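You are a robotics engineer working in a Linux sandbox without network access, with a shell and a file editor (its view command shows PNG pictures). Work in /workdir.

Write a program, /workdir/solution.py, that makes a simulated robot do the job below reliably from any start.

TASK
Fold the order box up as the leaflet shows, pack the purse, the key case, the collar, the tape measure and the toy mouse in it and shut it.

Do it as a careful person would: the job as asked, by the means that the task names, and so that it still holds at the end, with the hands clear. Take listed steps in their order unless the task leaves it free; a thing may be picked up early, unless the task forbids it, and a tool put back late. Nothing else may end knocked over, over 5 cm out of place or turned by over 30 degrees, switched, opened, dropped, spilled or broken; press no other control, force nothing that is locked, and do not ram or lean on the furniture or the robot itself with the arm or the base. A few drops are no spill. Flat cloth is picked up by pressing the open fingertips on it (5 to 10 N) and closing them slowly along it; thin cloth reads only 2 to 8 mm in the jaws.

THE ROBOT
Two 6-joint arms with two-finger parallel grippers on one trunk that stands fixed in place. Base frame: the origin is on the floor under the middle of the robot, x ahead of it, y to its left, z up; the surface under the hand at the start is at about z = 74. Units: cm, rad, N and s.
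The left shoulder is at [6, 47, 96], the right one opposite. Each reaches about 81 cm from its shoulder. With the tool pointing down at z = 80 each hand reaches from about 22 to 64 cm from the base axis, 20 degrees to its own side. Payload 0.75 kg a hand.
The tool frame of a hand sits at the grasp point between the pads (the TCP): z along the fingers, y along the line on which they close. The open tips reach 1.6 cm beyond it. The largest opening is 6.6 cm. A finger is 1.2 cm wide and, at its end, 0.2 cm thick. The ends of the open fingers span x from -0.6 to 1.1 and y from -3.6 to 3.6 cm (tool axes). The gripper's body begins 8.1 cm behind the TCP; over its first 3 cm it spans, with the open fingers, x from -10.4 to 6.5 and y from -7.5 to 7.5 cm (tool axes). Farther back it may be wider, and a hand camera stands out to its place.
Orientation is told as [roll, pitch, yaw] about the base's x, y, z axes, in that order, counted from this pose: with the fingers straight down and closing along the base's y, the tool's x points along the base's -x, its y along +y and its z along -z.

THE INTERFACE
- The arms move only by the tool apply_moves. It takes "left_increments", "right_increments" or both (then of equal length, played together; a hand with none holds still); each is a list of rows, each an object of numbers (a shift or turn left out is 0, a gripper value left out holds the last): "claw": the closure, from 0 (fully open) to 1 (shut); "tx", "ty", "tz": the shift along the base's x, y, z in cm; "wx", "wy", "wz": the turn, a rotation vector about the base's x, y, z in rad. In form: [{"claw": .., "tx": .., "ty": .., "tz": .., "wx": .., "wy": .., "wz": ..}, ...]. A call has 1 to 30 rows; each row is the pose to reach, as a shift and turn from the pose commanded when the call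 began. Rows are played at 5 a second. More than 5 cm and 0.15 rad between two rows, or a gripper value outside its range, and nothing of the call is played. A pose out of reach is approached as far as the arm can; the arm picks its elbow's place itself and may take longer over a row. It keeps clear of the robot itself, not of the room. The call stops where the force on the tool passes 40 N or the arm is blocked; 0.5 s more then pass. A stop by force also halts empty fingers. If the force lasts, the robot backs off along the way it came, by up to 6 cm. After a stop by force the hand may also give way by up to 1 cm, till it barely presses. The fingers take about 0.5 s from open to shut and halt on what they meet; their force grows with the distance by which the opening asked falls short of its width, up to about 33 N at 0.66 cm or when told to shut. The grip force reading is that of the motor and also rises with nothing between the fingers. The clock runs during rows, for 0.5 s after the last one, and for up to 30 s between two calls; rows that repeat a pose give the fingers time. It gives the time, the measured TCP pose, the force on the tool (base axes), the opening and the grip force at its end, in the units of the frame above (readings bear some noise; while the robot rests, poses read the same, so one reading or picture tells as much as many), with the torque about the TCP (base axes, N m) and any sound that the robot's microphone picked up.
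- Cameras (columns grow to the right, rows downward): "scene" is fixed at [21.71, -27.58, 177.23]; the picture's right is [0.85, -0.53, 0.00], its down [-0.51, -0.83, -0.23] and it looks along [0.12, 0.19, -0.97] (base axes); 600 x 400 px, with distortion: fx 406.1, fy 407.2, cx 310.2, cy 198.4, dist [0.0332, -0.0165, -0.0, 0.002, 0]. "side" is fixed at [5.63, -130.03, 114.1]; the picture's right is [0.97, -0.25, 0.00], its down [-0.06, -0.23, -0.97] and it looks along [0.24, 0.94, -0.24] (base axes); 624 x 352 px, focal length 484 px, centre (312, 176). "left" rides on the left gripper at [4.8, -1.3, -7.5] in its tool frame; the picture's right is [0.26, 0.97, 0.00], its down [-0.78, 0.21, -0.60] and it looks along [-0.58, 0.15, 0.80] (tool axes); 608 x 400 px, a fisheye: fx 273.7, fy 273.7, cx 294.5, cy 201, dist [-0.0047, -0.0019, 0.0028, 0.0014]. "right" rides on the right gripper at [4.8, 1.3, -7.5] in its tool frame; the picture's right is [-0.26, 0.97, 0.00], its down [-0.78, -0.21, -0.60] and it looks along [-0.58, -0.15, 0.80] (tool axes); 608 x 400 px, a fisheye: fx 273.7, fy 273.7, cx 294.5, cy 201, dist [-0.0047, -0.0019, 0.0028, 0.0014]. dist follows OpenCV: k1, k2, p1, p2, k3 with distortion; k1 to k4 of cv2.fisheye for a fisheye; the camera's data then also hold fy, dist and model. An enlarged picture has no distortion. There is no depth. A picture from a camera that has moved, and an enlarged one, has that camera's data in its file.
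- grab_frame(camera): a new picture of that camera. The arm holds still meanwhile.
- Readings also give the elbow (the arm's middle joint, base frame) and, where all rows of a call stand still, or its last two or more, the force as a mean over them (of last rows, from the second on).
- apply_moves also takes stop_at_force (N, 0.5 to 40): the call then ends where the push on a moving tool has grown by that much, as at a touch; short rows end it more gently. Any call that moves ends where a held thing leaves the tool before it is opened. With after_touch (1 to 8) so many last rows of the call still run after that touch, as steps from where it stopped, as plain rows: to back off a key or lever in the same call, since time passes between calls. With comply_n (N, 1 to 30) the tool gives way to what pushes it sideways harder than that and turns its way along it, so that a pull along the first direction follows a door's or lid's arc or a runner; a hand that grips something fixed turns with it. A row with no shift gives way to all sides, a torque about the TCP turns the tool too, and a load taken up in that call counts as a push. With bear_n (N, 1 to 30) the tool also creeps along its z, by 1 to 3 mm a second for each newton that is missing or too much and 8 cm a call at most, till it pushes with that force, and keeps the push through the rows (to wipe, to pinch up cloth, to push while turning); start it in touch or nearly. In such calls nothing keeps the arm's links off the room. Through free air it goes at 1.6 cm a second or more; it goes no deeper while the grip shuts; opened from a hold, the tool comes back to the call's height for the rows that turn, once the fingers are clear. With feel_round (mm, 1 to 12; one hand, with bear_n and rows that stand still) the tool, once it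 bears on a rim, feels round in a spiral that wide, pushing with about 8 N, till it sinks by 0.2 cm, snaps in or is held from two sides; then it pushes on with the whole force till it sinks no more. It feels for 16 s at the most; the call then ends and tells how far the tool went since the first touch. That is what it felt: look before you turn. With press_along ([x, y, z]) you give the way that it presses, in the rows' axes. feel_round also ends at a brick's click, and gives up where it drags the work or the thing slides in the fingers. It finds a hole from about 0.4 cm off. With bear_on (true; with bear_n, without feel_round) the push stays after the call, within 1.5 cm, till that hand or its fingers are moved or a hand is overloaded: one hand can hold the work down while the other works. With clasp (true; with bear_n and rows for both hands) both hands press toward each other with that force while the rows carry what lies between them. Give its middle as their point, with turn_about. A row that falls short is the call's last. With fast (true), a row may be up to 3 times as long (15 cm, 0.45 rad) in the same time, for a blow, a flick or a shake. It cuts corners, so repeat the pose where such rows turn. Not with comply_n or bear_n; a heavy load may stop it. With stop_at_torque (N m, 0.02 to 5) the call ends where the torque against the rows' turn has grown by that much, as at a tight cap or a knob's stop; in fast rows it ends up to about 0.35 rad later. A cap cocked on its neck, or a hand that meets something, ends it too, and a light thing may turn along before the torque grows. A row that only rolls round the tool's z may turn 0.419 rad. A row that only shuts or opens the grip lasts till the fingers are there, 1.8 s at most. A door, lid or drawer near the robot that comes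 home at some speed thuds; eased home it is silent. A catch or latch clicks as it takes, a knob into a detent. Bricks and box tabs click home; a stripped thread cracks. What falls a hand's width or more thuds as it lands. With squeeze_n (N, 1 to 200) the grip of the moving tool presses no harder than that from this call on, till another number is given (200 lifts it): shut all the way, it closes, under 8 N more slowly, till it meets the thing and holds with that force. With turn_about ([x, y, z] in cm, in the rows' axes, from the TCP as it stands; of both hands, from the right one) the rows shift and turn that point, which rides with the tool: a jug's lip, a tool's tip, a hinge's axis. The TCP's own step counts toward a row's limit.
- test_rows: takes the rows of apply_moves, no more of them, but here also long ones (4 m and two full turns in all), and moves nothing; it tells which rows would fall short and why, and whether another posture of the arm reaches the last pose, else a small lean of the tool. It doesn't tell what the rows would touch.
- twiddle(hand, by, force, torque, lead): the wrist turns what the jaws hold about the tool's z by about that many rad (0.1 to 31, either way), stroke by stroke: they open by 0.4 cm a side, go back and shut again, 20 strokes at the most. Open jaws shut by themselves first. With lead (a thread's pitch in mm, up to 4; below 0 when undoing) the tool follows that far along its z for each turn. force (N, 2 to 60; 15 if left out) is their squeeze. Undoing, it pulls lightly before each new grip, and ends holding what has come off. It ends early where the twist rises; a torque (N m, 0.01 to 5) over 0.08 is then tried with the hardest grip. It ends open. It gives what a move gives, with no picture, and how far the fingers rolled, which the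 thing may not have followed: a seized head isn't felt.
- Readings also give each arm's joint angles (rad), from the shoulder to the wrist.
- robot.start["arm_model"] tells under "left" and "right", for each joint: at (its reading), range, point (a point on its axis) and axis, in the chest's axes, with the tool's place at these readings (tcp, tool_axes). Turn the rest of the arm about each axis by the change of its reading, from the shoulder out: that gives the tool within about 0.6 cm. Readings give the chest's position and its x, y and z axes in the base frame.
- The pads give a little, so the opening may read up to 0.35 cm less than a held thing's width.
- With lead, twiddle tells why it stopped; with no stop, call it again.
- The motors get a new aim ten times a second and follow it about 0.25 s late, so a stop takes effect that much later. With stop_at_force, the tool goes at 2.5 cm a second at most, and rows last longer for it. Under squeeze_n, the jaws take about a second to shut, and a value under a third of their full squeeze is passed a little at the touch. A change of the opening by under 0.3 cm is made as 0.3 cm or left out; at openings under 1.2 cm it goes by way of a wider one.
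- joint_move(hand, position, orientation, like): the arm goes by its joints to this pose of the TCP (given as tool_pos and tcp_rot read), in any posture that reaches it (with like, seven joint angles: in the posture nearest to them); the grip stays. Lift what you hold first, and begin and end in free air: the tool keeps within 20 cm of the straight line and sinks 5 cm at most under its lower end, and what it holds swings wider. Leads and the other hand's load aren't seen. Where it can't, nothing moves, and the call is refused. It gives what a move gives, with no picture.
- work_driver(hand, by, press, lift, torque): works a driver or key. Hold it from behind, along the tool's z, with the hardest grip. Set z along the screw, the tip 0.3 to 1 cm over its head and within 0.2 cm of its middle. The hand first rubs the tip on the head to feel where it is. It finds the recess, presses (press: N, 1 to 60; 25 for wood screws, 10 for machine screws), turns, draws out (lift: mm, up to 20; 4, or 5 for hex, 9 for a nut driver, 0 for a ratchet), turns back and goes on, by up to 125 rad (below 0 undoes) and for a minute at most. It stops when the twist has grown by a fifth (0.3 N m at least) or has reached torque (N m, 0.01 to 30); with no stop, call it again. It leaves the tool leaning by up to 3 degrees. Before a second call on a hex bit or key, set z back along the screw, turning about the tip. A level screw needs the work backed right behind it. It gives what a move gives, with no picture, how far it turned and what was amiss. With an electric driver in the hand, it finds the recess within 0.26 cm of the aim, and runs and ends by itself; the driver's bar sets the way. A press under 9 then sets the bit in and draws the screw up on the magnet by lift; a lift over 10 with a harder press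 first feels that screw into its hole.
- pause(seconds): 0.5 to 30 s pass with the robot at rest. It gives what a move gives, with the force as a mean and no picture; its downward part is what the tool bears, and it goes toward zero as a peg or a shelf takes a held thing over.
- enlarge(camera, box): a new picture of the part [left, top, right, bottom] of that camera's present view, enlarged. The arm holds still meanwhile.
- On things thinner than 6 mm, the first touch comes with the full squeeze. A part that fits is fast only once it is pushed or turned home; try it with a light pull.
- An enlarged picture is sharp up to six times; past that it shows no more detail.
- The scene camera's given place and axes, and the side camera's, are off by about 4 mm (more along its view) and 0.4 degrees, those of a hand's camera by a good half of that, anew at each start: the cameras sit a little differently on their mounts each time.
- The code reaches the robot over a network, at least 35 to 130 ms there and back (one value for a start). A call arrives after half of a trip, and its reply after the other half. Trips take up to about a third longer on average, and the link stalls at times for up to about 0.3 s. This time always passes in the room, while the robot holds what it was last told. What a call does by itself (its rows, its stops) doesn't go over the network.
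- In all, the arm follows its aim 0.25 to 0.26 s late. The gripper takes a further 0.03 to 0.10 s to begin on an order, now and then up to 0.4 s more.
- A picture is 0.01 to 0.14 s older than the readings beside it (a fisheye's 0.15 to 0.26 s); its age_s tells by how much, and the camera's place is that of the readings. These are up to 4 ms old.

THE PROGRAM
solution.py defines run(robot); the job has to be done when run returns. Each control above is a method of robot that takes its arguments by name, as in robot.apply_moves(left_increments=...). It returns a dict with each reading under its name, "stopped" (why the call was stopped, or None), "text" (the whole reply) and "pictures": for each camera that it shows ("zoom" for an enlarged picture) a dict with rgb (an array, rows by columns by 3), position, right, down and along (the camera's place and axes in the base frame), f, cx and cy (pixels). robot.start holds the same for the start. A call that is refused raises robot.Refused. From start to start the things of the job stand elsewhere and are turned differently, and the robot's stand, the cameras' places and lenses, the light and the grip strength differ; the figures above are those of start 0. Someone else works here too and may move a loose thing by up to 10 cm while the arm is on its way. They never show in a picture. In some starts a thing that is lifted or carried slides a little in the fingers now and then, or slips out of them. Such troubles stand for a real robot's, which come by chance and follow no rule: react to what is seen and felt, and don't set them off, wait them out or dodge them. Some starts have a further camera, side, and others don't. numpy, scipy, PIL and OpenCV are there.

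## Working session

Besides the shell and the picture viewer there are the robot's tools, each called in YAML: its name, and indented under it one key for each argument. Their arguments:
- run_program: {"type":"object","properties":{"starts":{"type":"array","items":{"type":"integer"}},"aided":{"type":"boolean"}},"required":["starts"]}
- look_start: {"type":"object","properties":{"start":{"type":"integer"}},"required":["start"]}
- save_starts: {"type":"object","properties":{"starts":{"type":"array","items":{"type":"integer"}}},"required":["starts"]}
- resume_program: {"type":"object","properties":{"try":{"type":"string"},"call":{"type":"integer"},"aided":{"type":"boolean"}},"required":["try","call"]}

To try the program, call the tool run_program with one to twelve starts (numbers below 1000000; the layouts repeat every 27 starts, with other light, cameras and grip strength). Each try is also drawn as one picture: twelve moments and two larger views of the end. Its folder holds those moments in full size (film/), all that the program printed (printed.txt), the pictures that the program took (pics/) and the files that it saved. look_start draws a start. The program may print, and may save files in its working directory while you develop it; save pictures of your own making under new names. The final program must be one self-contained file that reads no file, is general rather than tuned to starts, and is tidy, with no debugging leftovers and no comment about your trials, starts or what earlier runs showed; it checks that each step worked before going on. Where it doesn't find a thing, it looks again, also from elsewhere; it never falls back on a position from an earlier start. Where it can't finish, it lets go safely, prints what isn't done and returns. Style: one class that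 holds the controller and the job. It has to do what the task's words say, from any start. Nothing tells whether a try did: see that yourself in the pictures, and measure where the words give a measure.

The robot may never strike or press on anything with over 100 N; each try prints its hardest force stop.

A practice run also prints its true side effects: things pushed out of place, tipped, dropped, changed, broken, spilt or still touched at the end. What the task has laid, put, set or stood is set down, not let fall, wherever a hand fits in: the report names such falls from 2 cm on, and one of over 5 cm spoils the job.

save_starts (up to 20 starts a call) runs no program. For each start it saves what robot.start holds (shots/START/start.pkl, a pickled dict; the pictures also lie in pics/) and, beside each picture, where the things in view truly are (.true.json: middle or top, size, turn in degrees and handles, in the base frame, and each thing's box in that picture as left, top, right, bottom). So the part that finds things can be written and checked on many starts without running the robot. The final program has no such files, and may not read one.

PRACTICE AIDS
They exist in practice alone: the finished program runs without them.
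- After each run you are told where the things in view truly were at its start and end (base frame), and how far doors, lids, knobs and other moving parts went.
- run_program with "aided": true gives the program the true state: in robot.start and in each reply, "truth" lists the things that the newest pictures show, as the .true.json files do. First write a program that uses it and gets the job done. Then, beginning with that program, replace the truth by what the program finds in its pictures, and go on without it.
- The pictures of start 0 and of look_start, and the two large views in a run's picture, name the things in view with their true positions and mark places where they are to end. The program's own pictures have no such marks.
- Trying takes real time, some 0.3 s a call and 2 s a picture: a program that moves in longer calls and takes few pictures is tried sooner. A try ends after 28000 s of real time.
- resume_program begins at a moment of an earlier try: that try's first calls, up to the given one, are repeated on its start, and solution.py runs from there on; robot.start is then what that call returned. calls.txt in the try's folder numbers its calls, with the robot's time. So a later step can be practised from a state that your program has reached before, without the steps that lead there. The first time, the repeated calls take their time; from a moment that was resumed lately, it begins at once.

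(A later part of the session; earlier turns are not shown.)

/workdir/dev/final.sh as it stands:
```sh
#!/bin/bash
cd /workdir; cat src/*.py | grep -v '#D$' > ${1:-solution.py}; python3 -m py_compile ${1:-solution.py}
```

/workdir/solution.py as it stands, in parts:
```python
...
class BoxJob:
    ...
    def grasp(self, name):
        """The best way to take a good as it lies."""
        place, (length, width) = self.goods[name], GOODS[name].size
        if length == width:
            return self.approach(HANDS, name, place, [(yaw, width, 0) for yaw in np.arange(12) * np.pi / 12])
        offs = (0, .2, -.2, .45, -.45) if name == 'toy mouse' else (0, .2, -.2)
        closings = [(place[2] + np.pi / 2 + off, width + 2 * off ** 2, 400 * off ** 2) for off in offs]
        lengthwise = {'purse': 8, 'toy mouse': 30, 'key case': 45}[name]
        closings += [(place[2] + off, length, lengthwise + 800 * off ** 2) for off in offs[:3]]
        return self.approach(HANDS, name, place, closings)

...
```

```bash
cd /workdir; cat src/20_sight.py
```

```text
    # ---------------------------------------------------------------- cameras

    @staticmethod
    def camera(picture):
        return SimpleNamespace(
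            image=cv2.GaussianBlur(np.asarray(picture['rgb'], np.float32), (0, 0), .6),
            position=np.array(picture['position'], float),
            axes=np.array([picture['right'], picture['down'], picture['along']], float).T,
            fx=picture['f'], fy=picture.get('fy', picture['f']), cx=picture['cx'], cy=picture['cy'],
            dist=picture.get('dist'), model=picture.get('model'))

    def overhead(self, centre=None, radius=None):
        """A picture of the scene camera, enlarged about a point if one is given."""
        if centre is None:
            picture = self.robot.grab_frame(camera='scene')['pictures']['scene']
        else:
            size = np.array(self.scene.image.shape[1::-1], float)
            half = size * min(.5, self.scene.fx * radius / np.linalg.norm(centre - self.scene.position) / size[1])
            middle = np.clip(project(self.scene, centre), half, size - half)
            box = np.r_[middle - half, middle + half].round().astype(int).tolist()
            picture = self.robot.enlarge(camera='scene', box=box)['pictures']['zoom']
        cam = self.camera(picture)
        cam.hand, cam.given = None, (cam.position, cam.axes)
        return nudged(cam, self.scene_error)

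    def snap(self, hand):
        """A picture of a hand's camera, placed where that camera truly is."""
        arm, reply = self.arms[hand], self.reply
        cam = self.camera(self.robot.grab_frame(camera=hand)['pictures'][hand])
        tool = Rotation.from_euler('xyz', reply[hand + '_tcp_rot']).as_matrix() @ HOME
        cam.mount = tool.T @ (cam.position - reply[hand + '_tool_pos']), tool.T @ cam.axes
        cam.hand, cam.read, cam.way = hand, arm.read.copy(), arm.way.copy()
        cam.weight = self.forward(arm, arm.read).weight
        cam.position, cam.axes = self.mounted(cam, arm.error)
        return cam

    def mounted(self, cam, error):
        pose = self.forward(self.arms[cam.hand], cam.read + self.deviation(error, cam.way, cam.weight))
        return pose.tcp + pose.tool @ (cam.mount[0] + error[18:21]), pose.tool @ turn(error[21:]) @ cam.mount[1]

    # ---------------------------------------------------------------- the blank

    def at(self, u, v, z=0., box=None):
        x, y, _ = self.box if box is None else box
        return self.along(u, v, z, box) + [x, y, self.table]

    def along(self, u, v, z=0., box=None):
        yaw = (self.box if box is None else box)[2]
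        return np.stack(np.broadcast_arrays(u, v, z), -1) @ turn(yaw * UP).T

    def local(self, point):
        return (point - self.at(0, 0)) @ turn(self.box[2] * UP)

    def panels(self, box=None, folds=None):
        """The corners of every panel, in the base frame."""
        box, folds = self.box if box is None else box, self.folds.values() if folds is None else folds
        frames, corners = {None: (turn(box[2] * UP), self.at(0, 0, CARD / 2, box))}, []
        for (name, (parent, (du, dv), outline)), degrees in zip(PANELS.items(), folds):
            (rot, shift), outline = frames[parent], np.c_[outline, np.zeros(len(outline))]
            step = turn(np.radians(degrees) * np.array([dv, -du, 0]))
            frames[name] = rot, shift = rot @ step, shift + rot @ (outline[0] - step @ outline[0])
            corners.append(outline @ rot.T + shift + CARD / 2 * UP)
        return corners

    @staticmethod
    def rim(panels):
        """Points all round each panel, and points a little farther along its edge."""
        corners = np.concatenate(panels)
        return BETWEEN[0] @ corners, BETWEEN[1] @ corners

    @staticmethod
    def silhouette(polygons, shape):
        mask = np.zeros(shape[:2], np.uint8)
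        for polygon in polygons:
            cv2.fillPoly(mask, [np.clip(polygon * 8, -1e5, 1e5).round().astype(np.int32)], 1, shift=3)
        return mask

    def edges(self, cam, panels, reach):
        """Seeks the box's outline against the table, up to reach pixels off: which rim points, where, which way."""
        points, ahead = self.rim(panels)
        pixels = project(cam, points)
        run = project(cam, ahead) - pixels
        out = run[:, ::-1] * [1, -1] / (np.linalg.norm(run, axis=1)[:, None] + 1e-9)
        polygons = np.split(pixels, np.cumsum(BETWEEN[2])[:-1])
        mask = self.silhouette(polygons, cam.image.shape)
        inside = [np.max([ndimage.map_coordinates(mask, (pixels + side * gap * out).T[::-1], order=0)
                          for gap in (2.5, 4, 6)], 0).astype(int) for side in (-1, 1)]
        out *= (inside[0] - inside[1])[:, None]
        # The outside of a standing panel takes on the table's colour, so that its top would pass for its foot.
        normals = [unit(np.cross(corners[1] - corners[0], corners[-1] - corners[0])) for corners in panels]
        dull = self.silhouette([polygon for polygon, corners, normal in zip(polygons, panels, normals)
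                                if normal @ (cam.position - corners[0]) < 0 and normal[2] > -.7], cam.image.shape)
        out *= 1 - ndimage.map_coordinates(dull, (pixels - 2 * out).T[::-1], order=0)[:, None]
        steps = np.arange(-reach - 3, reach + 3.01, .5)
        colour = sample(cam.image, pixels[:, None] + steps[:, None] * out[:, None]) + 5
        red, blue = colour[..., 0], colour[..., 2]
        drop = blue[:, 4:-8] - blue[:, 8:-4]
        pale = np.log(blue / red)
        card = (pale[:, :-12] - pale[:, 12:] > .15) & (blue[:, :-12] > 80) & (red[:, 12:] > .45 * red[:, :-12])
        score, rows = np.where(card, drop, 0), np.arange(len(points))
        best = np.clip(score.argmax(1), 1, drop.shape[1] - 2)
        before, peak, after = (drop[rows, best + k] for k in (-1, 0, 1))
        found = (score[rows, best] > 10) & (peak >= before) & (peak >= after)
        offset = steps[6:-6][best] + .25 * (before - after) / np.minimum(before - 2 * peak + after, -1e-3)
        return found, (pixels + offset[:, None] * out)[found], out[found]

    def register(self, cam, reaches):
        """Places the camera so that the flat blank fits its picture; None if it does not."""
        def misses(x):
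            return np.r_[((project(nudged(cam, x), points) - pixels) * out).sum(1), .3 * x[:3], 3 * x[3:]]

        panels, change = self.panels(), np.zeros(6)
        for reach in reaches:
            found, pixels, out = self.edges(nudged(cam, change), panels, reach)
            if found.sum() < 40:
                return None
            points = self.rim(panels)[0][found]
            fit = least_squares(misses, change, loss='cauchy', f_scale=max(reach / 6, .3))
            change = fit.x
        if (np.abs(fit.fun[:-6]) < .5).sum() < max(40, .7 * found.sum()):
            return None
        placed = nudged(cam, change)
        spread = np.linalg.inv(fit.jac.T @ fit.jac) * .3 ** 2
        return SimpleNamespace(position=self.local(placed.position), axes=turn(-self.box[2] * UP) @ placed.axes,
                               spread=spread)

    def locate(self, cam, reaches=(16, 8, 4, 2), least=50):
        """Fits the box's place and its folds to its outline in a picture; True if they fit."""
        def misses(x):
            off = ((project(cam, self.rim(self.panels(x[:3], x[3:]))[0][found]) - pixels) * out).sum(1)
            return np.r_[off / np.sqrt(1 + (off / max(reach / 5, .6)) ** 2), (x - expected) / doubt]

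        expected = x = np.r_[self.box, list(self.folds.values())]
        doubt = np.array([3, 3, .2] + [3 if degrees else .2 for degrees in self.folds.values()])
        for reach in reaches:
            found, pixels, out = self.edges(cam, self.panels(x[:3], x[3:]), reach)
            if found.sum() < least:
                return False
            fit = least_squares(misses, x, x_scale=doubt, max_nfev=12)
            x = fit.x
        spread = np.sqrt(np.diag(np.linalg.inv(fit.jac.T @ fit.jac)))
        fitting = (np.abs(fit.fun[:-len(x)]) < .5).sum()
        self.quality = found.sum(), (np.abs(fit.fun[:-len(x)]) < .5).sum(), spread[:3] * [1, 1, 20]  #D
        if fitting < max(least, .6 * found.sum()) or (spread[:3] * [1, 1, 20]).max() > .25:
            return False
        self.box = x[:3]
        self.seen = dict(zip(PANELS, x[3:]))  #D
        return True

    def judge(self, cam, names, settings, slack=0):
        """Takes that setting of these panels' folds which fits a picture best, by outline and brown cut edges.

        The outline may lie so many pixels off as slack tells.
        """
        def outlines(setting):
            panels = self.panels(folds={**self.folds, **dict(zip(names, setting))}.values())
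            return np.split(project(cam, self.rim(panels)[0]), np.cumsum(BETWEEN[2])[:-1])

        rgb = (cam.image + 4) / self.white[cam.hand]
        pale, light = np.log(rgb[..., 2] / rgb[..., 0]), rgb.max(-1)
        card = np.where(light > .25, np.clip((pale + .22) / .1, -1, np.clip((light - .4) / .2, 0, 1)), -.1)
        card = np.pad(card, slack)
        lines = cv2.dilate(cv2.morphologyEx(pale, cv2.MORPH_BLACKHAT, np.ones((7, 7))), np.ones((3, 3)))
        lines = np.clip(lines / .12, 0, 1) * ndimage.binary_erosion(light > .25, iterations=3)
        if 'ear' in names[0]:       # an ear shows against the base, while the box's own outline would mislead
            lines *= ndimage.binary_erosion(self.silhouette(outlines([90]), pale.shape), iterations=7)
        scores = []
        for setting in settings:
            polygons = outlines(setting)
            own = np.concatenate([polygon for name, polygon in zip(PANELS, polygons) if name in names])
            _, best, _, shift = cv2.minMaxLoc(match(card, self.silhouette(polygons, pale.shape)))
            scores.append(best + 30 * ndimage.map_coordinates(lines, (own + shift - slack).T[::-1], order=1).sum())
        self.folds.update(zip(names, settings[np.argmax(scores)]))

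    def plan_view(self, cam, grid, height=0.):
        """The picture's colours at these points of the table's plan."""
        return sample(cam.image, project(cam, np.insert(grid, 2, self.table + height, -1))) + 4

    def balance(self, cam):
        """Notes the colour of white in this camera: by the flat blank and, as that may glare, the wood round it."""
        card, wood = (self.at(*plan(1, (-13 - more, -28 - more), (13 + more, 13 + more)).reshape(-1, 2).T)[:, :2]
                      for more in (0, 12))
        colours = self.plan_view(cam, card)
        self.white[cam.hand] = np.median(colours[colours[:, 1] > .75 * np.percentile(colours[:, 1], 95)], 0)
        tint, light = self.tints(cam, wood)
        tint = tint[(np.linalg.norm(tint - WOOD, axis=1) < .15) & (light > .5)]
        if len(tint) > 50:
            self.white[cam.hand][::2] *= np.exp(np.median(tint, 0) - WOOD)

    def tints(self, cam, grid, height=0.):
        """Colour and brightness at these points of the table's plan."""
        rgb = self.plan_view(cam, grid, height) / self.white[cam.hand]
        return np.log(rgb[..., ::2] / rgb[..., 1:2]), rgb.max(-1)

    def search(self, cam):
        """Seeks the box, folded as it should be by now, anywhere on the table."""
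        view = self.plan_view(cam, plan(2))
        pale, bright = np.log(view[..., 2] / view[..., 0]), view[..., 1]
        lit = bright > .55 * np.percentile(bright, 90)
        card = np.where(lit & (pale > np.percentile(pale[lit], [20, 85]).mean()), 1, -1).astype(np.float32)
        card = cv2.copyMakeBorder(card, 80, 80, 80, 80, cv2.BORDER_CONSTANT, value=-1)
        best, (x, y, turned) = (-np.inf,), self.box
        for yaw in turned + np.radians(np.arange(-60, 61, 3) if self.places else np.arange(-180, 180, 3)):
            rays = (corners - cam.position for corners in self.panels((x, y, yaw)))
            shadows = (cam.position + ray * (self.table - cam.position[2]) / ray[:, 2:] for ray in rays)
            inside = self.silhouette([(shadow[:, 1::-1] - [y, x]) * 2 + 80 for shadow in shadows], (161, 161))
            ring = cv2.dilate(inside, np.ones((11, 11))) - inside
            score = match(card, inside / inside.sum() - ring / ring.sum())
            if self.places:
                score -= np.linalg.norm(plan(2) - [x, y], axis=-1) > 16
            row, column = np.unravel_index(score.argmax(), score.shape)
            best = max(best, (score.max(), 10 + row / 2, -75 + column / 2, yaw))
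        self.box = np.array(best[1:])

    def look(self):
        """Finds the box afresh; the hands go out of the view, though one that holds it only if it must."""
        self.park(*(hand for hand in HANDS if hand != self.holder))
        was = self.box
        for attempt in range(3):
            if attempt:
                self.park(*HANDS)
                self.search(self.overhead())
            if self.locate(self.overhead(self.at(0, -7), 30 + 6 * attempt), least=50 if self.holder else 80):
                return
            self.box = was
        raise Trouble('the box is not to be seen')

    def viewpoints(self, hand):
        """Fingertip places and tool axes from which a hand sees the flat blank, with its joints set variously."""
        side = 1 if hand == 'left' else -1
        for u, v, z, lean, yaw in ((-8, 13, 15, 0, -70), (4, 12, 14, 20, -130), (3, 10, 14, 30, -80),
                                   (-10, 7, 14, 20, 10), (-6, 20, 12, 0, -110), (-10, 10, 14, 0, -20)):
            tool = turn([-side * np.radians(lean), 0, 0]) @ turn(side * np.radians(yaw) * UP) @ HOME
            point = np.maximum(self.at(u, side * (v + 3) - 3, z), [29, -99, 0])
            for nearer in range(0, 24, 2):
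                q = self.posture(hand, point + [0, side * nearer, 0] - tool @ TIP, tool)
                if q is not None and q[2] > .6:
                    yield point + [0, side * nearer, 0], tool
                    break

    def survey(self, hand):
        """Looks at the flat blank from overhead and from all round, and fits the errors; the hands are parked."""
        for attempt in range(4):
            self.search(self.overhead())
            cam, place, views = self.overhead(self.at(0, -7), 33 + 2 * attempt), len(self.places), []
            seen = self.register(cam, (16, 8, 4, 2))
            if not seen:
                continue
            self.places.append(self.box.copy())
            self.views.append((None, place, cam.given, seen))
            self.calibrate()
            for point, tool in self.viewpoints(hand):
                self.fly(hand, point + attempt * UP, tool, OPEN, rest=2)
                cam = self.snap(hand)
                seen = self.register(cam, (35, 20, 10, 4, 2))
                if seen:
                    if hand not in self.white:
                        self.balance(cam)
                    cam.image = None
                    views.append((hand, place, cam, seen))
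            self.look()
            print('  views', hand, len(views), self.box - self.places[place])  #D
            if len(views) >= 4 - attempt // 2 and np.abs((self.box - self.places[place]) * [1, 1, 20]).max() < .3:
                self.views += views
                return self.calibrate()
        raise Trouble(f'the {hand} hand does not get a good look at the flat box')

    def sound(self, hand):
        """Presses the fingertips on the flat blank here and there, which tells how high they truly are."""
        arm = self.arms[hand]
        for u, v in ((-11, -23), (11, -23), (12, 0), (6, 17), (-6, 17), (-11, 0)):
            distance = np.linalg.norm((self.at(u, v) - arm.point[1])[:2])
            lean = np.clip(1.3 * (distance - 48), 0, 30)
            spot = self.at(u, v, CARD - .05 + .6 * np.sin(np.radians(lean)))
            tool = self.leaning(hand, spot, lean)
            if distance > 30 and spot[0] > 26 and self.reaches(hand, spot, tool):
                self.fly(hand, spot + 7 * UP, tool, 0)
                self.touch_down(hand, spot, 13)
                self.touches.append((hand, arm.read.copy(), arm.way.copy(), spot[2] - self.table))
                print('  touch', hand, spot[:2], round(self.tip(hand)[2] - spot[2], 2))  #D
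                self.move(hand, (spot + UP, None, None, FREE), spot + 7 * UP, step=2.5)
        self.park(hand)

    def calibrate(self):
        """Fits the arms' errors, the scene camera's and the blank's places to all views and touches of the blank."""
        floor = np.diag([.04] * 3 + [.002] * 3) ** 2
        weights = [np.linalg.cholesky(np.linalg.inv(seen.spread + (floor if hand else floor / 100))).T
                   for hand, _, _, seen in self.views]

        def misses(x):
            errors, scene, places = dict(zip(HANDS, x[:48].reshape(2, 24))), x[48:54], x[55:].reshape(-1, 3)
            out = [(errors[hand] - ERROR_MEAN) / ERROR_SPREAD for hand in HANDS]
            out += [scene / ([.5] * 3 + [.007] * 3), [(x[54] - 74) / .3], (places - self.places).ravel() / 5]
            for (hand, place, cam, seen), weight in zip(self.views, weights):
                position, rot = (self.mounted(cam, errors[hand]) if hand else
                                 (cam[0] + scene[:3], turn(scene[3:]) @ cam[1]))
                frame = turn(places[place, 2] * UP)
                out.append(weight @ np.r_[frame @ seen.position + [*places[place, :2], x[54]] - position,
                                          rotvec(frame @ seen.axes @ rot.T)])
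            for hand, read, way, height in self.touches:
                arm = self.arms[hand]
                pose = self.forward(arm, read + self.deviation(errors[hand], way, self.forward(arm, read).weight))
                out.append([((pose.tcp + pose.tool @ TIP)[2] - x[54] - height) / .07])
            return np.concatenate(out)

        start = np.r_[self.arms['left'].error, self.arms['right'].error, self.scene_error, self.table,
                      np.ravel(self.places)]
        fit = least_squares(misses, start, x_scale='jac', max_nfev=10)
        fit = least_squares(misses, fit.x, loss='soft_l1', f_scale=2, x_scale='jac', max_nfev=15)
        self.arms['left'].error, self.arms['right'].error = fit.x[:24], fit.x[24:48]
        self.scene_error, self.table = fit.x[48:54], fit.x[54]
        self.places = list(fit.x[55:].reshape(-1, 3))
        self.box = self.places[-1].copy()
        print('  calibrated', self.table.round(2), fit.fun[len(fit.fun) - len(self.touches):] * .07, *(arm.error[18:21] for arm in self.arms.values()))  #D
        for hand in HANDS:
            self.settle(hand)
```

```bash
cd /workdir; ls runs | tail -12; for r in runs/119_start139 runs/119_start144; do echo == $r; cat $r/printed.txt | tail -40; done; cat dev/x13.py
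```

```text
111_start146
112_start140
113_start140
114_start140
115_start140
116_start140
117_start140
118_start140
119_start138
119_start139
119_start144
119_start146
== runs/119_start139
Traceback (most recent call last):
  File "solution.py", line 1705, in run
    j.lies_right(name,False)
    ~~~~~~~~~~~~^^^^^^^^^^^^
  File "solution.py", line 1013, in lies_right
    return clear and self.grasp(name).hand == 'left'
                     ~~~~~~~~~~^^^^^^
  File "solution.py", line 934, in grasp
    return self.approach(HANDS, name, place, closings)
           ~~~~~~~~~~~~~^^^^^^^^^^^^^^^^^^^^^^^^^^^^^^
  File "solution.py", line 1706, in <lambda>
    j.approach=lambda hands,n,point,closings,**k: base(hands,n,point,closings if k else [closings[pickk]],**k)
                                                  ~~~~^^^^^^^^^^^^^^^^^^^^^^^^^^^^^^^^^^^^^^^^^^^^^^^^^^^^^^^^
  File "solution.py", line 923, in approach
    raise Trouble(f'no hand reaches the {name} at {np.round(point[:2])}')
<run_path>.Trouble: no hand reaches the purse at [70. 17.]
== runs/119_start144
import contextlib
def run(robot):
    with open('log.txt','w',buffering=1) as f, contextlib.redirect_stdout(f):
        j=fresh(robot); j.cheat=0
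        stages(j,last='clear_room')
        base=j.approach
        for name,pickk in (('toy mouse',5),('toy mouse',6),('toy mouse',7),('toy mouse',5),('key case',1),('key case',5),('purse',2),('purse',4)):
            j.lies_right(name,False)
            j.approach=lambda hands,n,point,closings,**k: base(hands,n,point,closings if k else [closings[pickk]],**k)
            try:
                b=j.robot.truth[name]; held=j.pick(name)
                to=j.free_spot(name,held.hand); j.set_down(name,held,to,np.radians(range(0,180,20)))
                j.still_near(name,10); t=j.robot.truth[name]
                print('TEST',name,pickk,'lean',held.lean,'w',held.width,'miss',j.goods[name][:2]-to,'z',t['centre'][2],'tilt',t.get('tilt'))
            except Trouble as e:
                print('TEST',name,pickk,'FAILED',e); j.let_go()
```

```bash
cd /workdir; for r in runs/119_start139 runs/119_start144; do echo == $r; ls $r; tail -45 $r/log.txt | cut -c1-220; done
```

```text
== runs/119_start139
calls.txt
film
film.png
log.txt
pics
printed.txt
solution.py
st_clear_room.pkl
st_prepare.pkl
  calibrated 74.09 [ 0.07  0.04 -0.05  0.02 -0.13 -0.05  0.07  0.06] [ 0.1  -0.23 -0.2 ] [-0.01  0.04  0.13]
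look 72 t142 [42.24 -7.5  -2.43] err [-0.3   0.61] 0.6 q346/346
SAVED prepare call 75 t 141.8
== clear_room
  room ['key case', 'tape measure', 'collar', 'purse', 'toy mouse']
  see key case [0. 0.] 0.86
  see tape measure [ 0.   -0.12] 0.98
  see collar [ 0.   -0.12] 0.93
  see purse [0. 0.] 0.92
  see toy mouse [-0.25  0.12] 0.83
look 81 t142 [42.25 -7.49 -2.43] err [-0.29  0.62] 0.6 q346/346
SAVED clear_room call 81 t 141.8
  see toy mouse [0.12 0.  ] 0.83
  pick toy mouse left lean 0 w 4.5 shift [ 0.   -0.25] 0 score 0.82 steep
  width 4.58
  put toy mouse [41.5 20. ] lean 0 lift 3.4
NOTE 89 ['stopped in row 17 (left hand): the held thing left the tool; the commanded pose is now the measured one']
TEST toy mouse 5 FAILED a move was stopped: stopped in row 17 (left hand): the held thing left the tool; the commanded pose is now the measured one
  see toy mouse [-19.62   4.38] 0.8
  pick toy mouse left lean 0 w 4.5 shift [ 0.12 -0.12] -9 score 0.91 steep
  width 4.32
  put toy mouse [41.5 20. ] lean 0 lift 3.1
TEST toy mouse 6 lean 0 w 4.32 miss [0.12 0.38] z 75.1 tilt 146
  see toy mouse [0. 0.] 0.84
  pick toy mouse left lean 0 w 4.5 shift [ 0.12 -0.12] -6 score 0.86 steep
  width 4.54
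  put toy mouse [41.5 20. ] lean 0 lift 3.1
TEST toy mouse 7 lean 0 w 4.54 miss [-0.25  0.12] z 75.1 tilt 146
  see toy mouse [0. 0.] 0.85
  pick toy mouse left lean 0 w 4.5 shift [ 0.   -0.12] -9 score 0.88 steep
  width 4.56
  put toy mouse [41.5 20. ] lean 0 lift 3.1
TEST toy mouse 5 lean 0 w 4.56 miss [0.12 0.38] z 75.1 tilt 146
  see key case [0. 0.] 0.86
  pick key case left lean 0 w 3.1 shift [ 0.12 -0.25] 0 score 0.85 steep
  width 2.98
  put key case [56. 18.] lean 0 lift 3.6
TEST key case 1 lean 0 w 2.98 miss [-0.25  0.5 ] z 74.9 tilt 0
  see key case [0. 0.] 0.87
  pick key case left lean 0 w 5.6 shift [0.12 0.  ] 0 score 0.85 steep
  width 5.69
  put key case [56. 18.] lean 0 lift 3.1
NOTE 157 ['stopped in row 4 (left hand): the held thing left the tool; the commanded pose is now the measured one']
TEST key case 5 FAILED a move was stopped: stopped in row 4 (left hand): the held thing left the tool; the commanded pose is now the measured one
  see purse [0.12 0.  ] 0.92
== runs/119_start144
calls.txt
film
film.png
log.txt
pics
printed.txt
solution.py
st_clear_room.pkl
st_prepare.pkl
  width 4.62
  put toy mouse [41.  24.5] lean -29 lift 3.3
  see toy mouse [-0.12  0.12] 0.87
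  room []
look 100 t180 [ 32.21 -17.61 -19.72] err [-0.25 -0.25] 0.3 q244/244
SAVED clear_room call 100 t 180.1
  see toy mouse [0. 0.] 0.88
  pick toy mouse left lean 0 w 4.5 shift [ 0.25 -0.25] -3 score 0.84 steep
  width 4.59
  put toy mouse [41.  24.5] lean 0 lift 3.1
TEST toy mouse 5 lean 0 w 4.59 miss [-0.38  0.12] z 74.9 tilt 0
  see toy mouse [0. 0.] 0.86
  pick toy mouse left lean 0 w 4.5 shift [ 0.25 -0.12] -3 score 0.85 steep
  width 4.54
  put toy mouse [41.  24.5] lean 0 lift 3.1
TEST toy mouse 6 lean 0 w 4.54 miss [-0.12  0.38] z 74.9 tilt 0
  see toy mouse [-0.12  0.  ] 0.85
  pick toy mouse left lean 0 w 4.5 shift [ 0.12 -0.12] 0 score 0.83 steep
  width 4.51
  put toy mouse [41.  24.5] lean 0 lift 3.1
TEST toy mouse 7 lean 0 w 4.51 miss [-0.38  0.25] z 74.9 tilt 0
  see toy mouse [0. 0.] 0.86
  pick toy mouse left lean 0 w 4.5 shift [ 0.12 -0.12] 3 score 0.82 steep
  width 0.08
TEST toy mouse 5 FAILED the toy mouse is not in the fingers
  see key case [0. 0.] 0.85
  pick key case left lean 0 w 3.1 shift [0.   0.12] 0 score 0.83 steep
  width 2.94
  put key case [35. 20.] lean 0 lift 3.1
TEST key case 1 lean 0 w 2.94 miss [0.62 0.  ] z 76.0 tilt 26
  see key case [0. 0.] 0.83
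  pick key case left lean 0 w 5.6 shift [-0.38  0.38] -9 score 0.76 steep
  width 4.29
  put key case [35. 20.] lean 0 lift 3.2
TEST key case 5 lean 0 w 4.29 miss [0. 0.] z 76.8 tilt 90
  see purse [0. 0.] 0.92
  pick purse left lean 0 w 4.3 shift [ 0.   -0.12] 0 score 0.91 steep
  width 4.43
  put purse [46.5 20. ] lean 0 lift 3.1
TEST purse 2 lean 0 w 4.43 miss [-0.25 -0.12] z 74.9 tilt 0
  see purse [0. 0.] 0.92
  pick purse left lean 0 w 5.0 shift [ 0.   -0.25] 0 score 0.92 steep
  width 5.21
  put purse [46.5 20. ] lean 0 lift 3.1
TEST purse 4 lean 0 w 5.21 miss [0.   0.25] z 74.9 tilt 0
```

```bash
cd /workdir; sed -n 84,95p runs/119_start139/calls.txt | cut -c1-200; sed -n 152,160p runs/119_start139/calls.txt | cut -c1-200; ls runs/119_start139/pics | sed -n 1,200p | tr '\n' ' '; cat runs/110_start139/printed.txt
```

```text
84 155.6 s grab_frame
85 156.9 s apply_moves
86 158.7 s apply_moves
87 161.1 s apply_moves
88 162.7 s apply_moves
89 167.4 s apply_moves
90 168.2 s apply_moves
91 169.6 s apply_moves
92 170.4 s joint_move
93 173.9 s apply_moves
94 174.0 s enlarge
95 174.3 s enlarge
152 275.5 s apply_moves
153 275.6 s grab_frame
154 277.2 s apply_moves
155 278.8 s apply_moves
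156 280.2 s apply_moves
157 282.5 s apply_moves
158 283.5 s apply_moves
159 284.9 s apply_moves
160 285.8 s joint_move
000_left.json 000_left.png 000_right.json 000_right.png 000_scene.json 000_scene.png 000_side.json 000_side.png 005_scene.json 005_scene.png 006_zoom.json 006_zoom.png 008_left.json 008_left.png 011_left.json 011_left.png 013_left.json 013_left.png 016_left.json 016_left.png 019_left.json 019_left.png 021_left.json 021_left.png 024_zoom.json 024_zoom.png 025_scene.json 025_scene.png 026_zoom.json 026_zoom.png 028_right.json 028_right.png 031_right.json 031_right.png 033_right.json 033_right.png 036_right.json 036_right.png 039_right.json 039_right.png 041_right.json 041_right.png 044_zoom.json 044_zoom.png 092_zoom.json 092_zoom.png 093_scene.json 093_scene.png 094_zoom.json 094_zoom.png 095_zoom.json 095_zoom.png 096_zoom.json 096_zoom.png 097_zoom.json 097_zoom.png 098_zoom.json 098_zoom.png 099_zoom.json 099_zoom.png 100_zoom.json 100_zoom.png 101_zoom.json 101_zoom.png 102_zoom.json 102_zoom.png 105_left.json 105_left.png 116_zoom.json 116_zoom.png 117_zoom.json 117_zoom.png 120_left.json 120_left.png 132_zoom.json 132_zoom.png 133_zoom.json 133_zoom.png 136_left.json 136_left.png 148_zoom.json 148_zoom.png 149_zoom.json 149_zoom.png 152_left.json 152_left.png 164_zoom.json 164_zoom.png 165_zoom.json 165_zoom.png 167_left.json 167_left.png 180_zoom.json 180_zoom.png 181_zoom.json 181_zoom.png 183_left.json 183_left.png 193_zoom.json 193_zoom.png The box is folded, packed and shut.
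```

```bash
cd /workdir; sed -i "s/'toy mouse': 30, 'key case': 45/'toy mouse': 40, 'key case': 50/" src/25_goods.py; dev/final.sh; awk 'length>120{print FILENAME": "FNR": "length}' solution.py; grep -n '#D\|self\.see(\|self\.show(\|self\.watch(' solution.py; python3 -m pyflakes solution.py 2>/dev/null; wc -l solution.py; cp solution.py dev/final_120.py; rm -rf dev/src_120; cp -r src dev/src_120
```

```text
1547 solution.py
```

run_program:
  starts: [147,148,149,150,151,152,153,154,155,156,157,158]

```text
start 147: the program ran to its end; ended at 1269 s after 599 calls; force stops 0; side effects: none; picture: runs/120_start147/film.png
truly, at the start (base frame, cm): order box middle [48.0, -11.7, 74.1], turned -179.0 degrees; purse middle [40.2, 25.0, 74.9], turned -82.0 degrees; order box inside top [48.0, -11.9, 74.2], turned -179.0 degrees; key case middle [35.1, 13.6, 74.9], turned -164.0 degrees; collar middle [28.0, 18.8, 74.8], turned -5.0 degrees; tape measure middle [55.5, 25.9, 74.8], turned -87.0 degrees; toy mouse middle [48.6, 19.0, 74.9], turned 83.0 degrees; order box right front ear middle [36.0, -0.9, 74.1], turned to -0.0 degrees (shut 90.0, open 0.0); order box right side middle [36.2, -12.0, 74.1], turned to 0.0 degrees (shut 90.0, open 0.0); brass paw type middle [33.8, 30.0, 75.1], turned -90.0 degrees; brass e type middle [41.8, 30.0, 75.1], turned -90.0 degrees; brass h type middle [33.8, 35.5, 75.1], turned -90.0 degrees; order box front wall middle [47.7, -0.6, 74.1], turned to -0.0 degrees (shut 90.0, open 0.0); order box wall top middle [47.7, 2.4, 74.1], turned to -0.0 degrees (shut 90.0, open 0.0); brass s type middle [49.8, 30.0, 75.1], turned -90.0 degrees; order box right back ear middle [36.5, -23.1, 74.1], turned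 to 0.0 degrees (shut 90.0, open 0.0)
truly, at the end (base frame, cm): order box middle [39.0, 4.8, 74.1], turned -179.0 degrees; purse middle [34.0, 1.2, 75.1], turned -88.0 degrees; order box inside top [39.0, 4.6, 74.2], turned -179.0 degrees; key case middle [43.3, 1.5, 75.1], turned -179.0 degrees; collar middle [34.1, 7.4, 75.0], turned -3.0 degrees; tape measure middle [42.8, 7.5, 75.0], turned -87.0 degrees; toy mouse middle [38.5, 4.7, 75.1], turned 96.0 degrees; oil bottle middle [27.3, -63.3, 77.9], turned -90.0 degrees; thumb nut middle [33.8, 44.0, 74.8], turned -90.0 degrees; end stop middle [33.8, 53.2, 74.7], turned -90.0 degrees; brass h type middle [33.8, 35.5, 75.1], turned -90.0 degrees; brass paw type middle [33.8, 30.0, 75.1], turned -90.0 degrees; dubbin tin middle [27.3, -70.5, 75.4], turned -90.0 degrees; type holder middle [47.8, 49.5, 76.0], turned -90.0 degrees; brass e type middle [41.8, 30.0, 75.1], turned -90.0 degrees; brass s type middle [49.8, 30.0, 75.1], turned -90.0 degrees
truly, parts that move: order box right front ear turns from 90 (shut) to 0 (open) degrees: -0 at the start, -30 to 155.3 on the way, 89.6 at the end; order box right side turns from 90 (shut) to 0 (open) degrees: 0 at the start, 0 to 150.6 on the way, 89.4 at the end; order box front wall turns from 90 (shut) to 0 (open) degrees: -0 at the start, -0.2 to 90.5 on the way, 89.5 at the end; order box wall top turns from 90 (shut) to 0 (open) degrees: -0 at the start, -0.1 to 100.9 on the way, 88.1 at the end; order box right back ear turns from 90 (shut) to 0 (open) degrees: 0 at the start, -29.9 to 150.5 on the way, 89.5 at the end; order box right lid wing turns from 90 (shut) to 0 (open) degrees: 0 at the start, 0 to 158.6 on the way, 92.3 at the end; order box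 inner wall turns from 90 (shut) to 0 (open) degrees: -0 at the start, -0.1 to 106.1 on the way, 91.1 at the end; order box left front ear turns from 90 (shut) to 0 (open) degrees: -0 at the start, -27.7 to 153.9 on the way, 89.6 at the end
The box is folded, packed and shut.

start 148: the program ran to its end; ended at 1330 s after 612 calls; force stops 0; side effects: none; picture: runs/120_start148/film.png
truly, at the start (base frame, cm): order box middle [38.3, -12.3, 74.1], turned 157.0 degrees; purse middle [37.7, 14.9, 74.9], turned -87.0 degrees; order box inside top [38.3, -12.4, 74.2], turned 157.0 degrees; key case middle [49.5, 13.9, 74.9], turned -176.0 degrees; collar middle [24.1, 7.5, 74.8], turned -119.0 degrees; tape measure middle [24.8, 15.4, 74.8], turned -122.0 degrees; toy mouse middle [64.1, 8.5, 74.9], turned -90.0 degrees; order box right side middle [27.4, -7.7, 74.1], turned to 0.0 degrees (shut 90.0, open 0.0); brass e type middle [36.8, 25.0, 75.1], turned -90.0 degrees; order box front wall middle [42.7, -2.0, 74.1], turned to -0.0 degrees (shut 90.0, open 0.0); order box right front ear middle [31.8, 2.5, 74.1], turned to -0.0 degrees (shut 90.0, open 0.0); brass paw type middle [28.8, 25.0, 75.1], turned -90.0 degrees; order box wall top middle [43.8, 0.7, 74.1], turned to -0.0 degrees (shut 90.0, open 0.0); brass s type middle [44.8, 25.0, 75.1], turned -90.0 degrees; brass h type middle [28.8, 30.5, 75.1], turned -90.0 degrees; order box inner wall middle [44.9, 3.4, 74.1], turned to -0.0 degrees (shut 90.0, open 0.0)
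truly, at the end (base frame, cm): order box middle [39.2, 5.2, 74.1], turned -179.0 degrees; purse middle [34.2, 2.2, 75.1], turned -179.0 degrees; order box inside top [39.2, 5.1, 74.2], turned -179.0 degrees; key case middle [43.0, 2.0, 75.1], turned -178.0 degrees; collar middle [34.9, 8.0, 75.0], turned -92.0 degrees; tape measure middle [43.2, 8.2, 75.0], turned -82.0 degrees; toy mouse middle [38.7, 5.6, 75.1], turned -83.0 degrees; end stop middle [28.8, 48.2, 74.7], turned -90.0 degrees; thumb nut middle [28.8, 39.0, 74.8], turned -90.0 degrees; oil bottle middle [22.3, -68.3, 77.9], turned -90.0 degrees; brass h type middle [28.8, 30.5, 75.1], turned -90.0 degrees; type holder middle [42.8, 44.5, 76.0], turned -90.0 degrees; brass paw type middle [28.8, 25.0, 75.1], turned -90.0 degrees; brass e type middle [36.8, 25.0, 75.1], turned -90.0 degrees; dubbin tin middle [22.3, -75.5, 75.4], turned -90.0 degrees; brass s type middle [44.8, 25.0, 75.1], turned -90.0 degrees
truly, parts that move: order box right side turns from 90 (shut) to 0 (open) degrees: 0 at the start, 0 to 150.2 on the way, 89.8 at the end; order box front wall turns from 90 (shut) to 0 (open) degrees: -0 at the start, -0.2 to 90.5 on the way, 89.5 at the end; order box right front ear turns from 90 (shut) to 0 (open) degrees: -0 at the start, -27.7 to 152 on the way, 89.6 at the end; order box wall top turns from 90 (shut) to 0 (open) degrees: -0 at the start, -0.3 to 98.7 on the way, 88.1 at the end; order box inner wall turns from 90 (shut) to 0 (open) degrees: -0 at the start, -0.1 to 105.2 on the way, 91.1 at the end; order box lid flap turns from 90 (shut) to 0 (open) degrees: 0 at the start, 0 to 123.4 on the way, 86.7 at the end; order box lid turns from 90 (shut) to 0 (open) degrees: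 0 at the start, -8.5 to 93.2 on the way, 93.2 at the end; order box left lid wing turns from 90 (shut) to 0 (open) degrees: 0 at the start, 0 to 165.6 on the way, 96.7 at the end
The box is folded, packed and shut.

start 149: the program ran to its end; ended at 1254 s after 588 calls; force stops 0; side effects: none; picture: runs/120_start149/film.png
truly, at the start (base frame, cm): order box middle [47.9, -17.3, 74.1], turned -174.0 degrees; purse middle [38.6, 17.5, 74.9], turned 159.0 degrees; order box inside top [47.9, -17.4, 74.2], turned -174.0 degrees; key case middle [45.6, 13.7, 74.9], turned 74.0 degrees; collar middle [31.6, 21.4, 74.8], turned -3.0 degrees; tape measure middle [59.8, 23.8, 74.8], turned -19.0 degrees; toy mouse middle [61.0, 13.0, 74.9], turned 70.0 degrees; order box right front ear middle [35.0, -7.5, 74.1], turned to -0.0 degrees (shut 90.0, open 0.0); order box wall top middle [46.4, -3.3, 74.1], turned to -0.0 degrees (shut 90.0, open 0.0); order box front wall middle [46.7, -6.2, 74.1], turned to -0.0 degrees (shut 90.0, open 0.0); order box inner wall middle [46.1, -0.4, 74.1], turned to -0.0 degrees (shut 90.0, open 0.0); order box right side middle [36.2, -18.6, 74.1], turned to -0.0 degrees (shut 90.0, open 0.0); brass paw type middle [38.8, 30.0, 75.1], turned -90.0 degrees; brass e type middle [46.8, 30.0, 75.1], turned -90.0 degrees; brass h type middle [38.8, 35.5, 75.1], turned -90.0 degrees; brass s type middle [54.8, 30.0, 75.1], turned -90.0 degrees
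truly, at the end (base frame, cm): order box middle [38.7, 4.9, 74.1], turned -178.0 degrees; purse middle [33.1, 1.2, 75.1], turned -178.0 degrees; order box inside top [38.7, 4.8, 74.2], turned -178.0 degrees; key case middle [41.9, 2.0, 75.1], turned 2.0 degrees; collar middle [32.8, 7.2, 75.0], turned 1.0 degrees; tape measure middle [42.0, 7.6, 75.0], turned -16.0 degrees; toy mouse middle [37.0, 4.8, 75.1], turned 94.0 degrees; oil bottle middle [32.3, -63.3, 77.9], turned -90.0 degrees; thumb nut middle [38.8, 44.0, 74.8], turned -90.0 degrees; end stop middle [38.8, 53.2, 74.7], turned -90.0 degrees; brass h type middle [38.8, 35.5, 75.1], turned -90.0 degrees; dubbin tin middle [32.3, -70.5, 75.4], turned -90.0 degrees; brass paw type middle [38.8, 30.0, 75.1], turned -90.0 degrees; brass e type middle [46.8, 30.0, 75.1], turned -90.0 degrees; type holder middle [52.8, 49.5, 76.0], turned -90.0 degrees; order box wall top middle [38.3, 13.1, 79.5], turned to 88.3 degrees (shut 90.0, open 0.0)
truly, parts that move: order box right front ear turns from 90 (shut) to 0 (open) degrees: -0 at the start, -25.2 to 155.3 on the way, 89.6 at the end; order box wall top turns from 90 (shut) to 0 (open) degrees: -0 at the start, -0.1 to 101.5 on the way, 88.3 at the end; order box front wall turns from 90 (shut) to 0 (open) degrees: -0 at the start, -0.2 to 90.5 on the way, 89.5 at the end; order box inner wall turns from 90 (shut) to 0 (open) degrees: -0 at the start, -0.3 to 100.7 on the way, 90.9 at the end; order box right side turns from 90 (shut) to 0 (open) degrees: -0 at the start, -0 to 148.1 on the way, 89.4 at the end; order box right lid wing turns from 90 (shut) to 0 (open) degrees: 0 at the start, 0 to 158.2 on the way, 88.1 at the end; order box lid flap turns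 from 90 (shut) to 0 (open) degrees: 0 at the start, 0 to 119.6 on the way, 88 at the end; order box left front ear turns from 90 (shut) to 0 (open) degrees: -0 at the start, -33 to 151.9 on the way, 89.6 at the end
The box is folded, packed and shut.

start 150: the program ran to its end; ended at 1346 s after 623 calls; force stops 0; side effects: none; picture: runs/120_start150/film.png
truly, at the start (base frame, cm): order box middle [39.4, -13.5, 74.1], turned 160.0 degrees; purse middle [27.7, 25.8, 74.9], turned -152.0 degrees; order box inside top [39.4, -13.6, 74.2], turned 160.0 degrees; key case middle [48.9, 27.9, 74.9], turned -174.0 degrees; collar middle [57.3, 14.1, 74.8], turned 168.0 degrees; tape measure middle [46.7, 20.3, 74.8], turned 141.0 degrees; toy mouse middle [33.6, 12.2, 74.9], turned -44.0 degrees; order box right front ear middle [32.1, 1.0, 74.1], turned to -0.0 degrees (shut 90.0, open 0.0); order box right side middle [28.3, -9.5, 74.1], turned to 0.0 degrees (shut 90.0, open 0.0); order box front wall middle [43.2, -2.9, 74.1], turned to -0.0 degrees (shut 90.0, open 0.0); order box wall top middle [44.2, -0.2, 74.1], turned to -0.0 degrees (shut 90.0, open 0.0); brass s type middle [44.8, 35.0, 75.1], turned -90.0 degrees; brass e type middle [36.8, 35.0, 75.1], turned -90.0 degrees; order box inner wall middle [45.2, 2.6, 74.1], turned to -0.0 degrees (shut 90.0, open 0.0); order box right back ear middle [24.6, -19.9, 74.1], turned to 0.0 degrees (shut 90.0, open 0.0); brass paw type middle [28.8, 35.0, 75.1], turned -90.0 degrees
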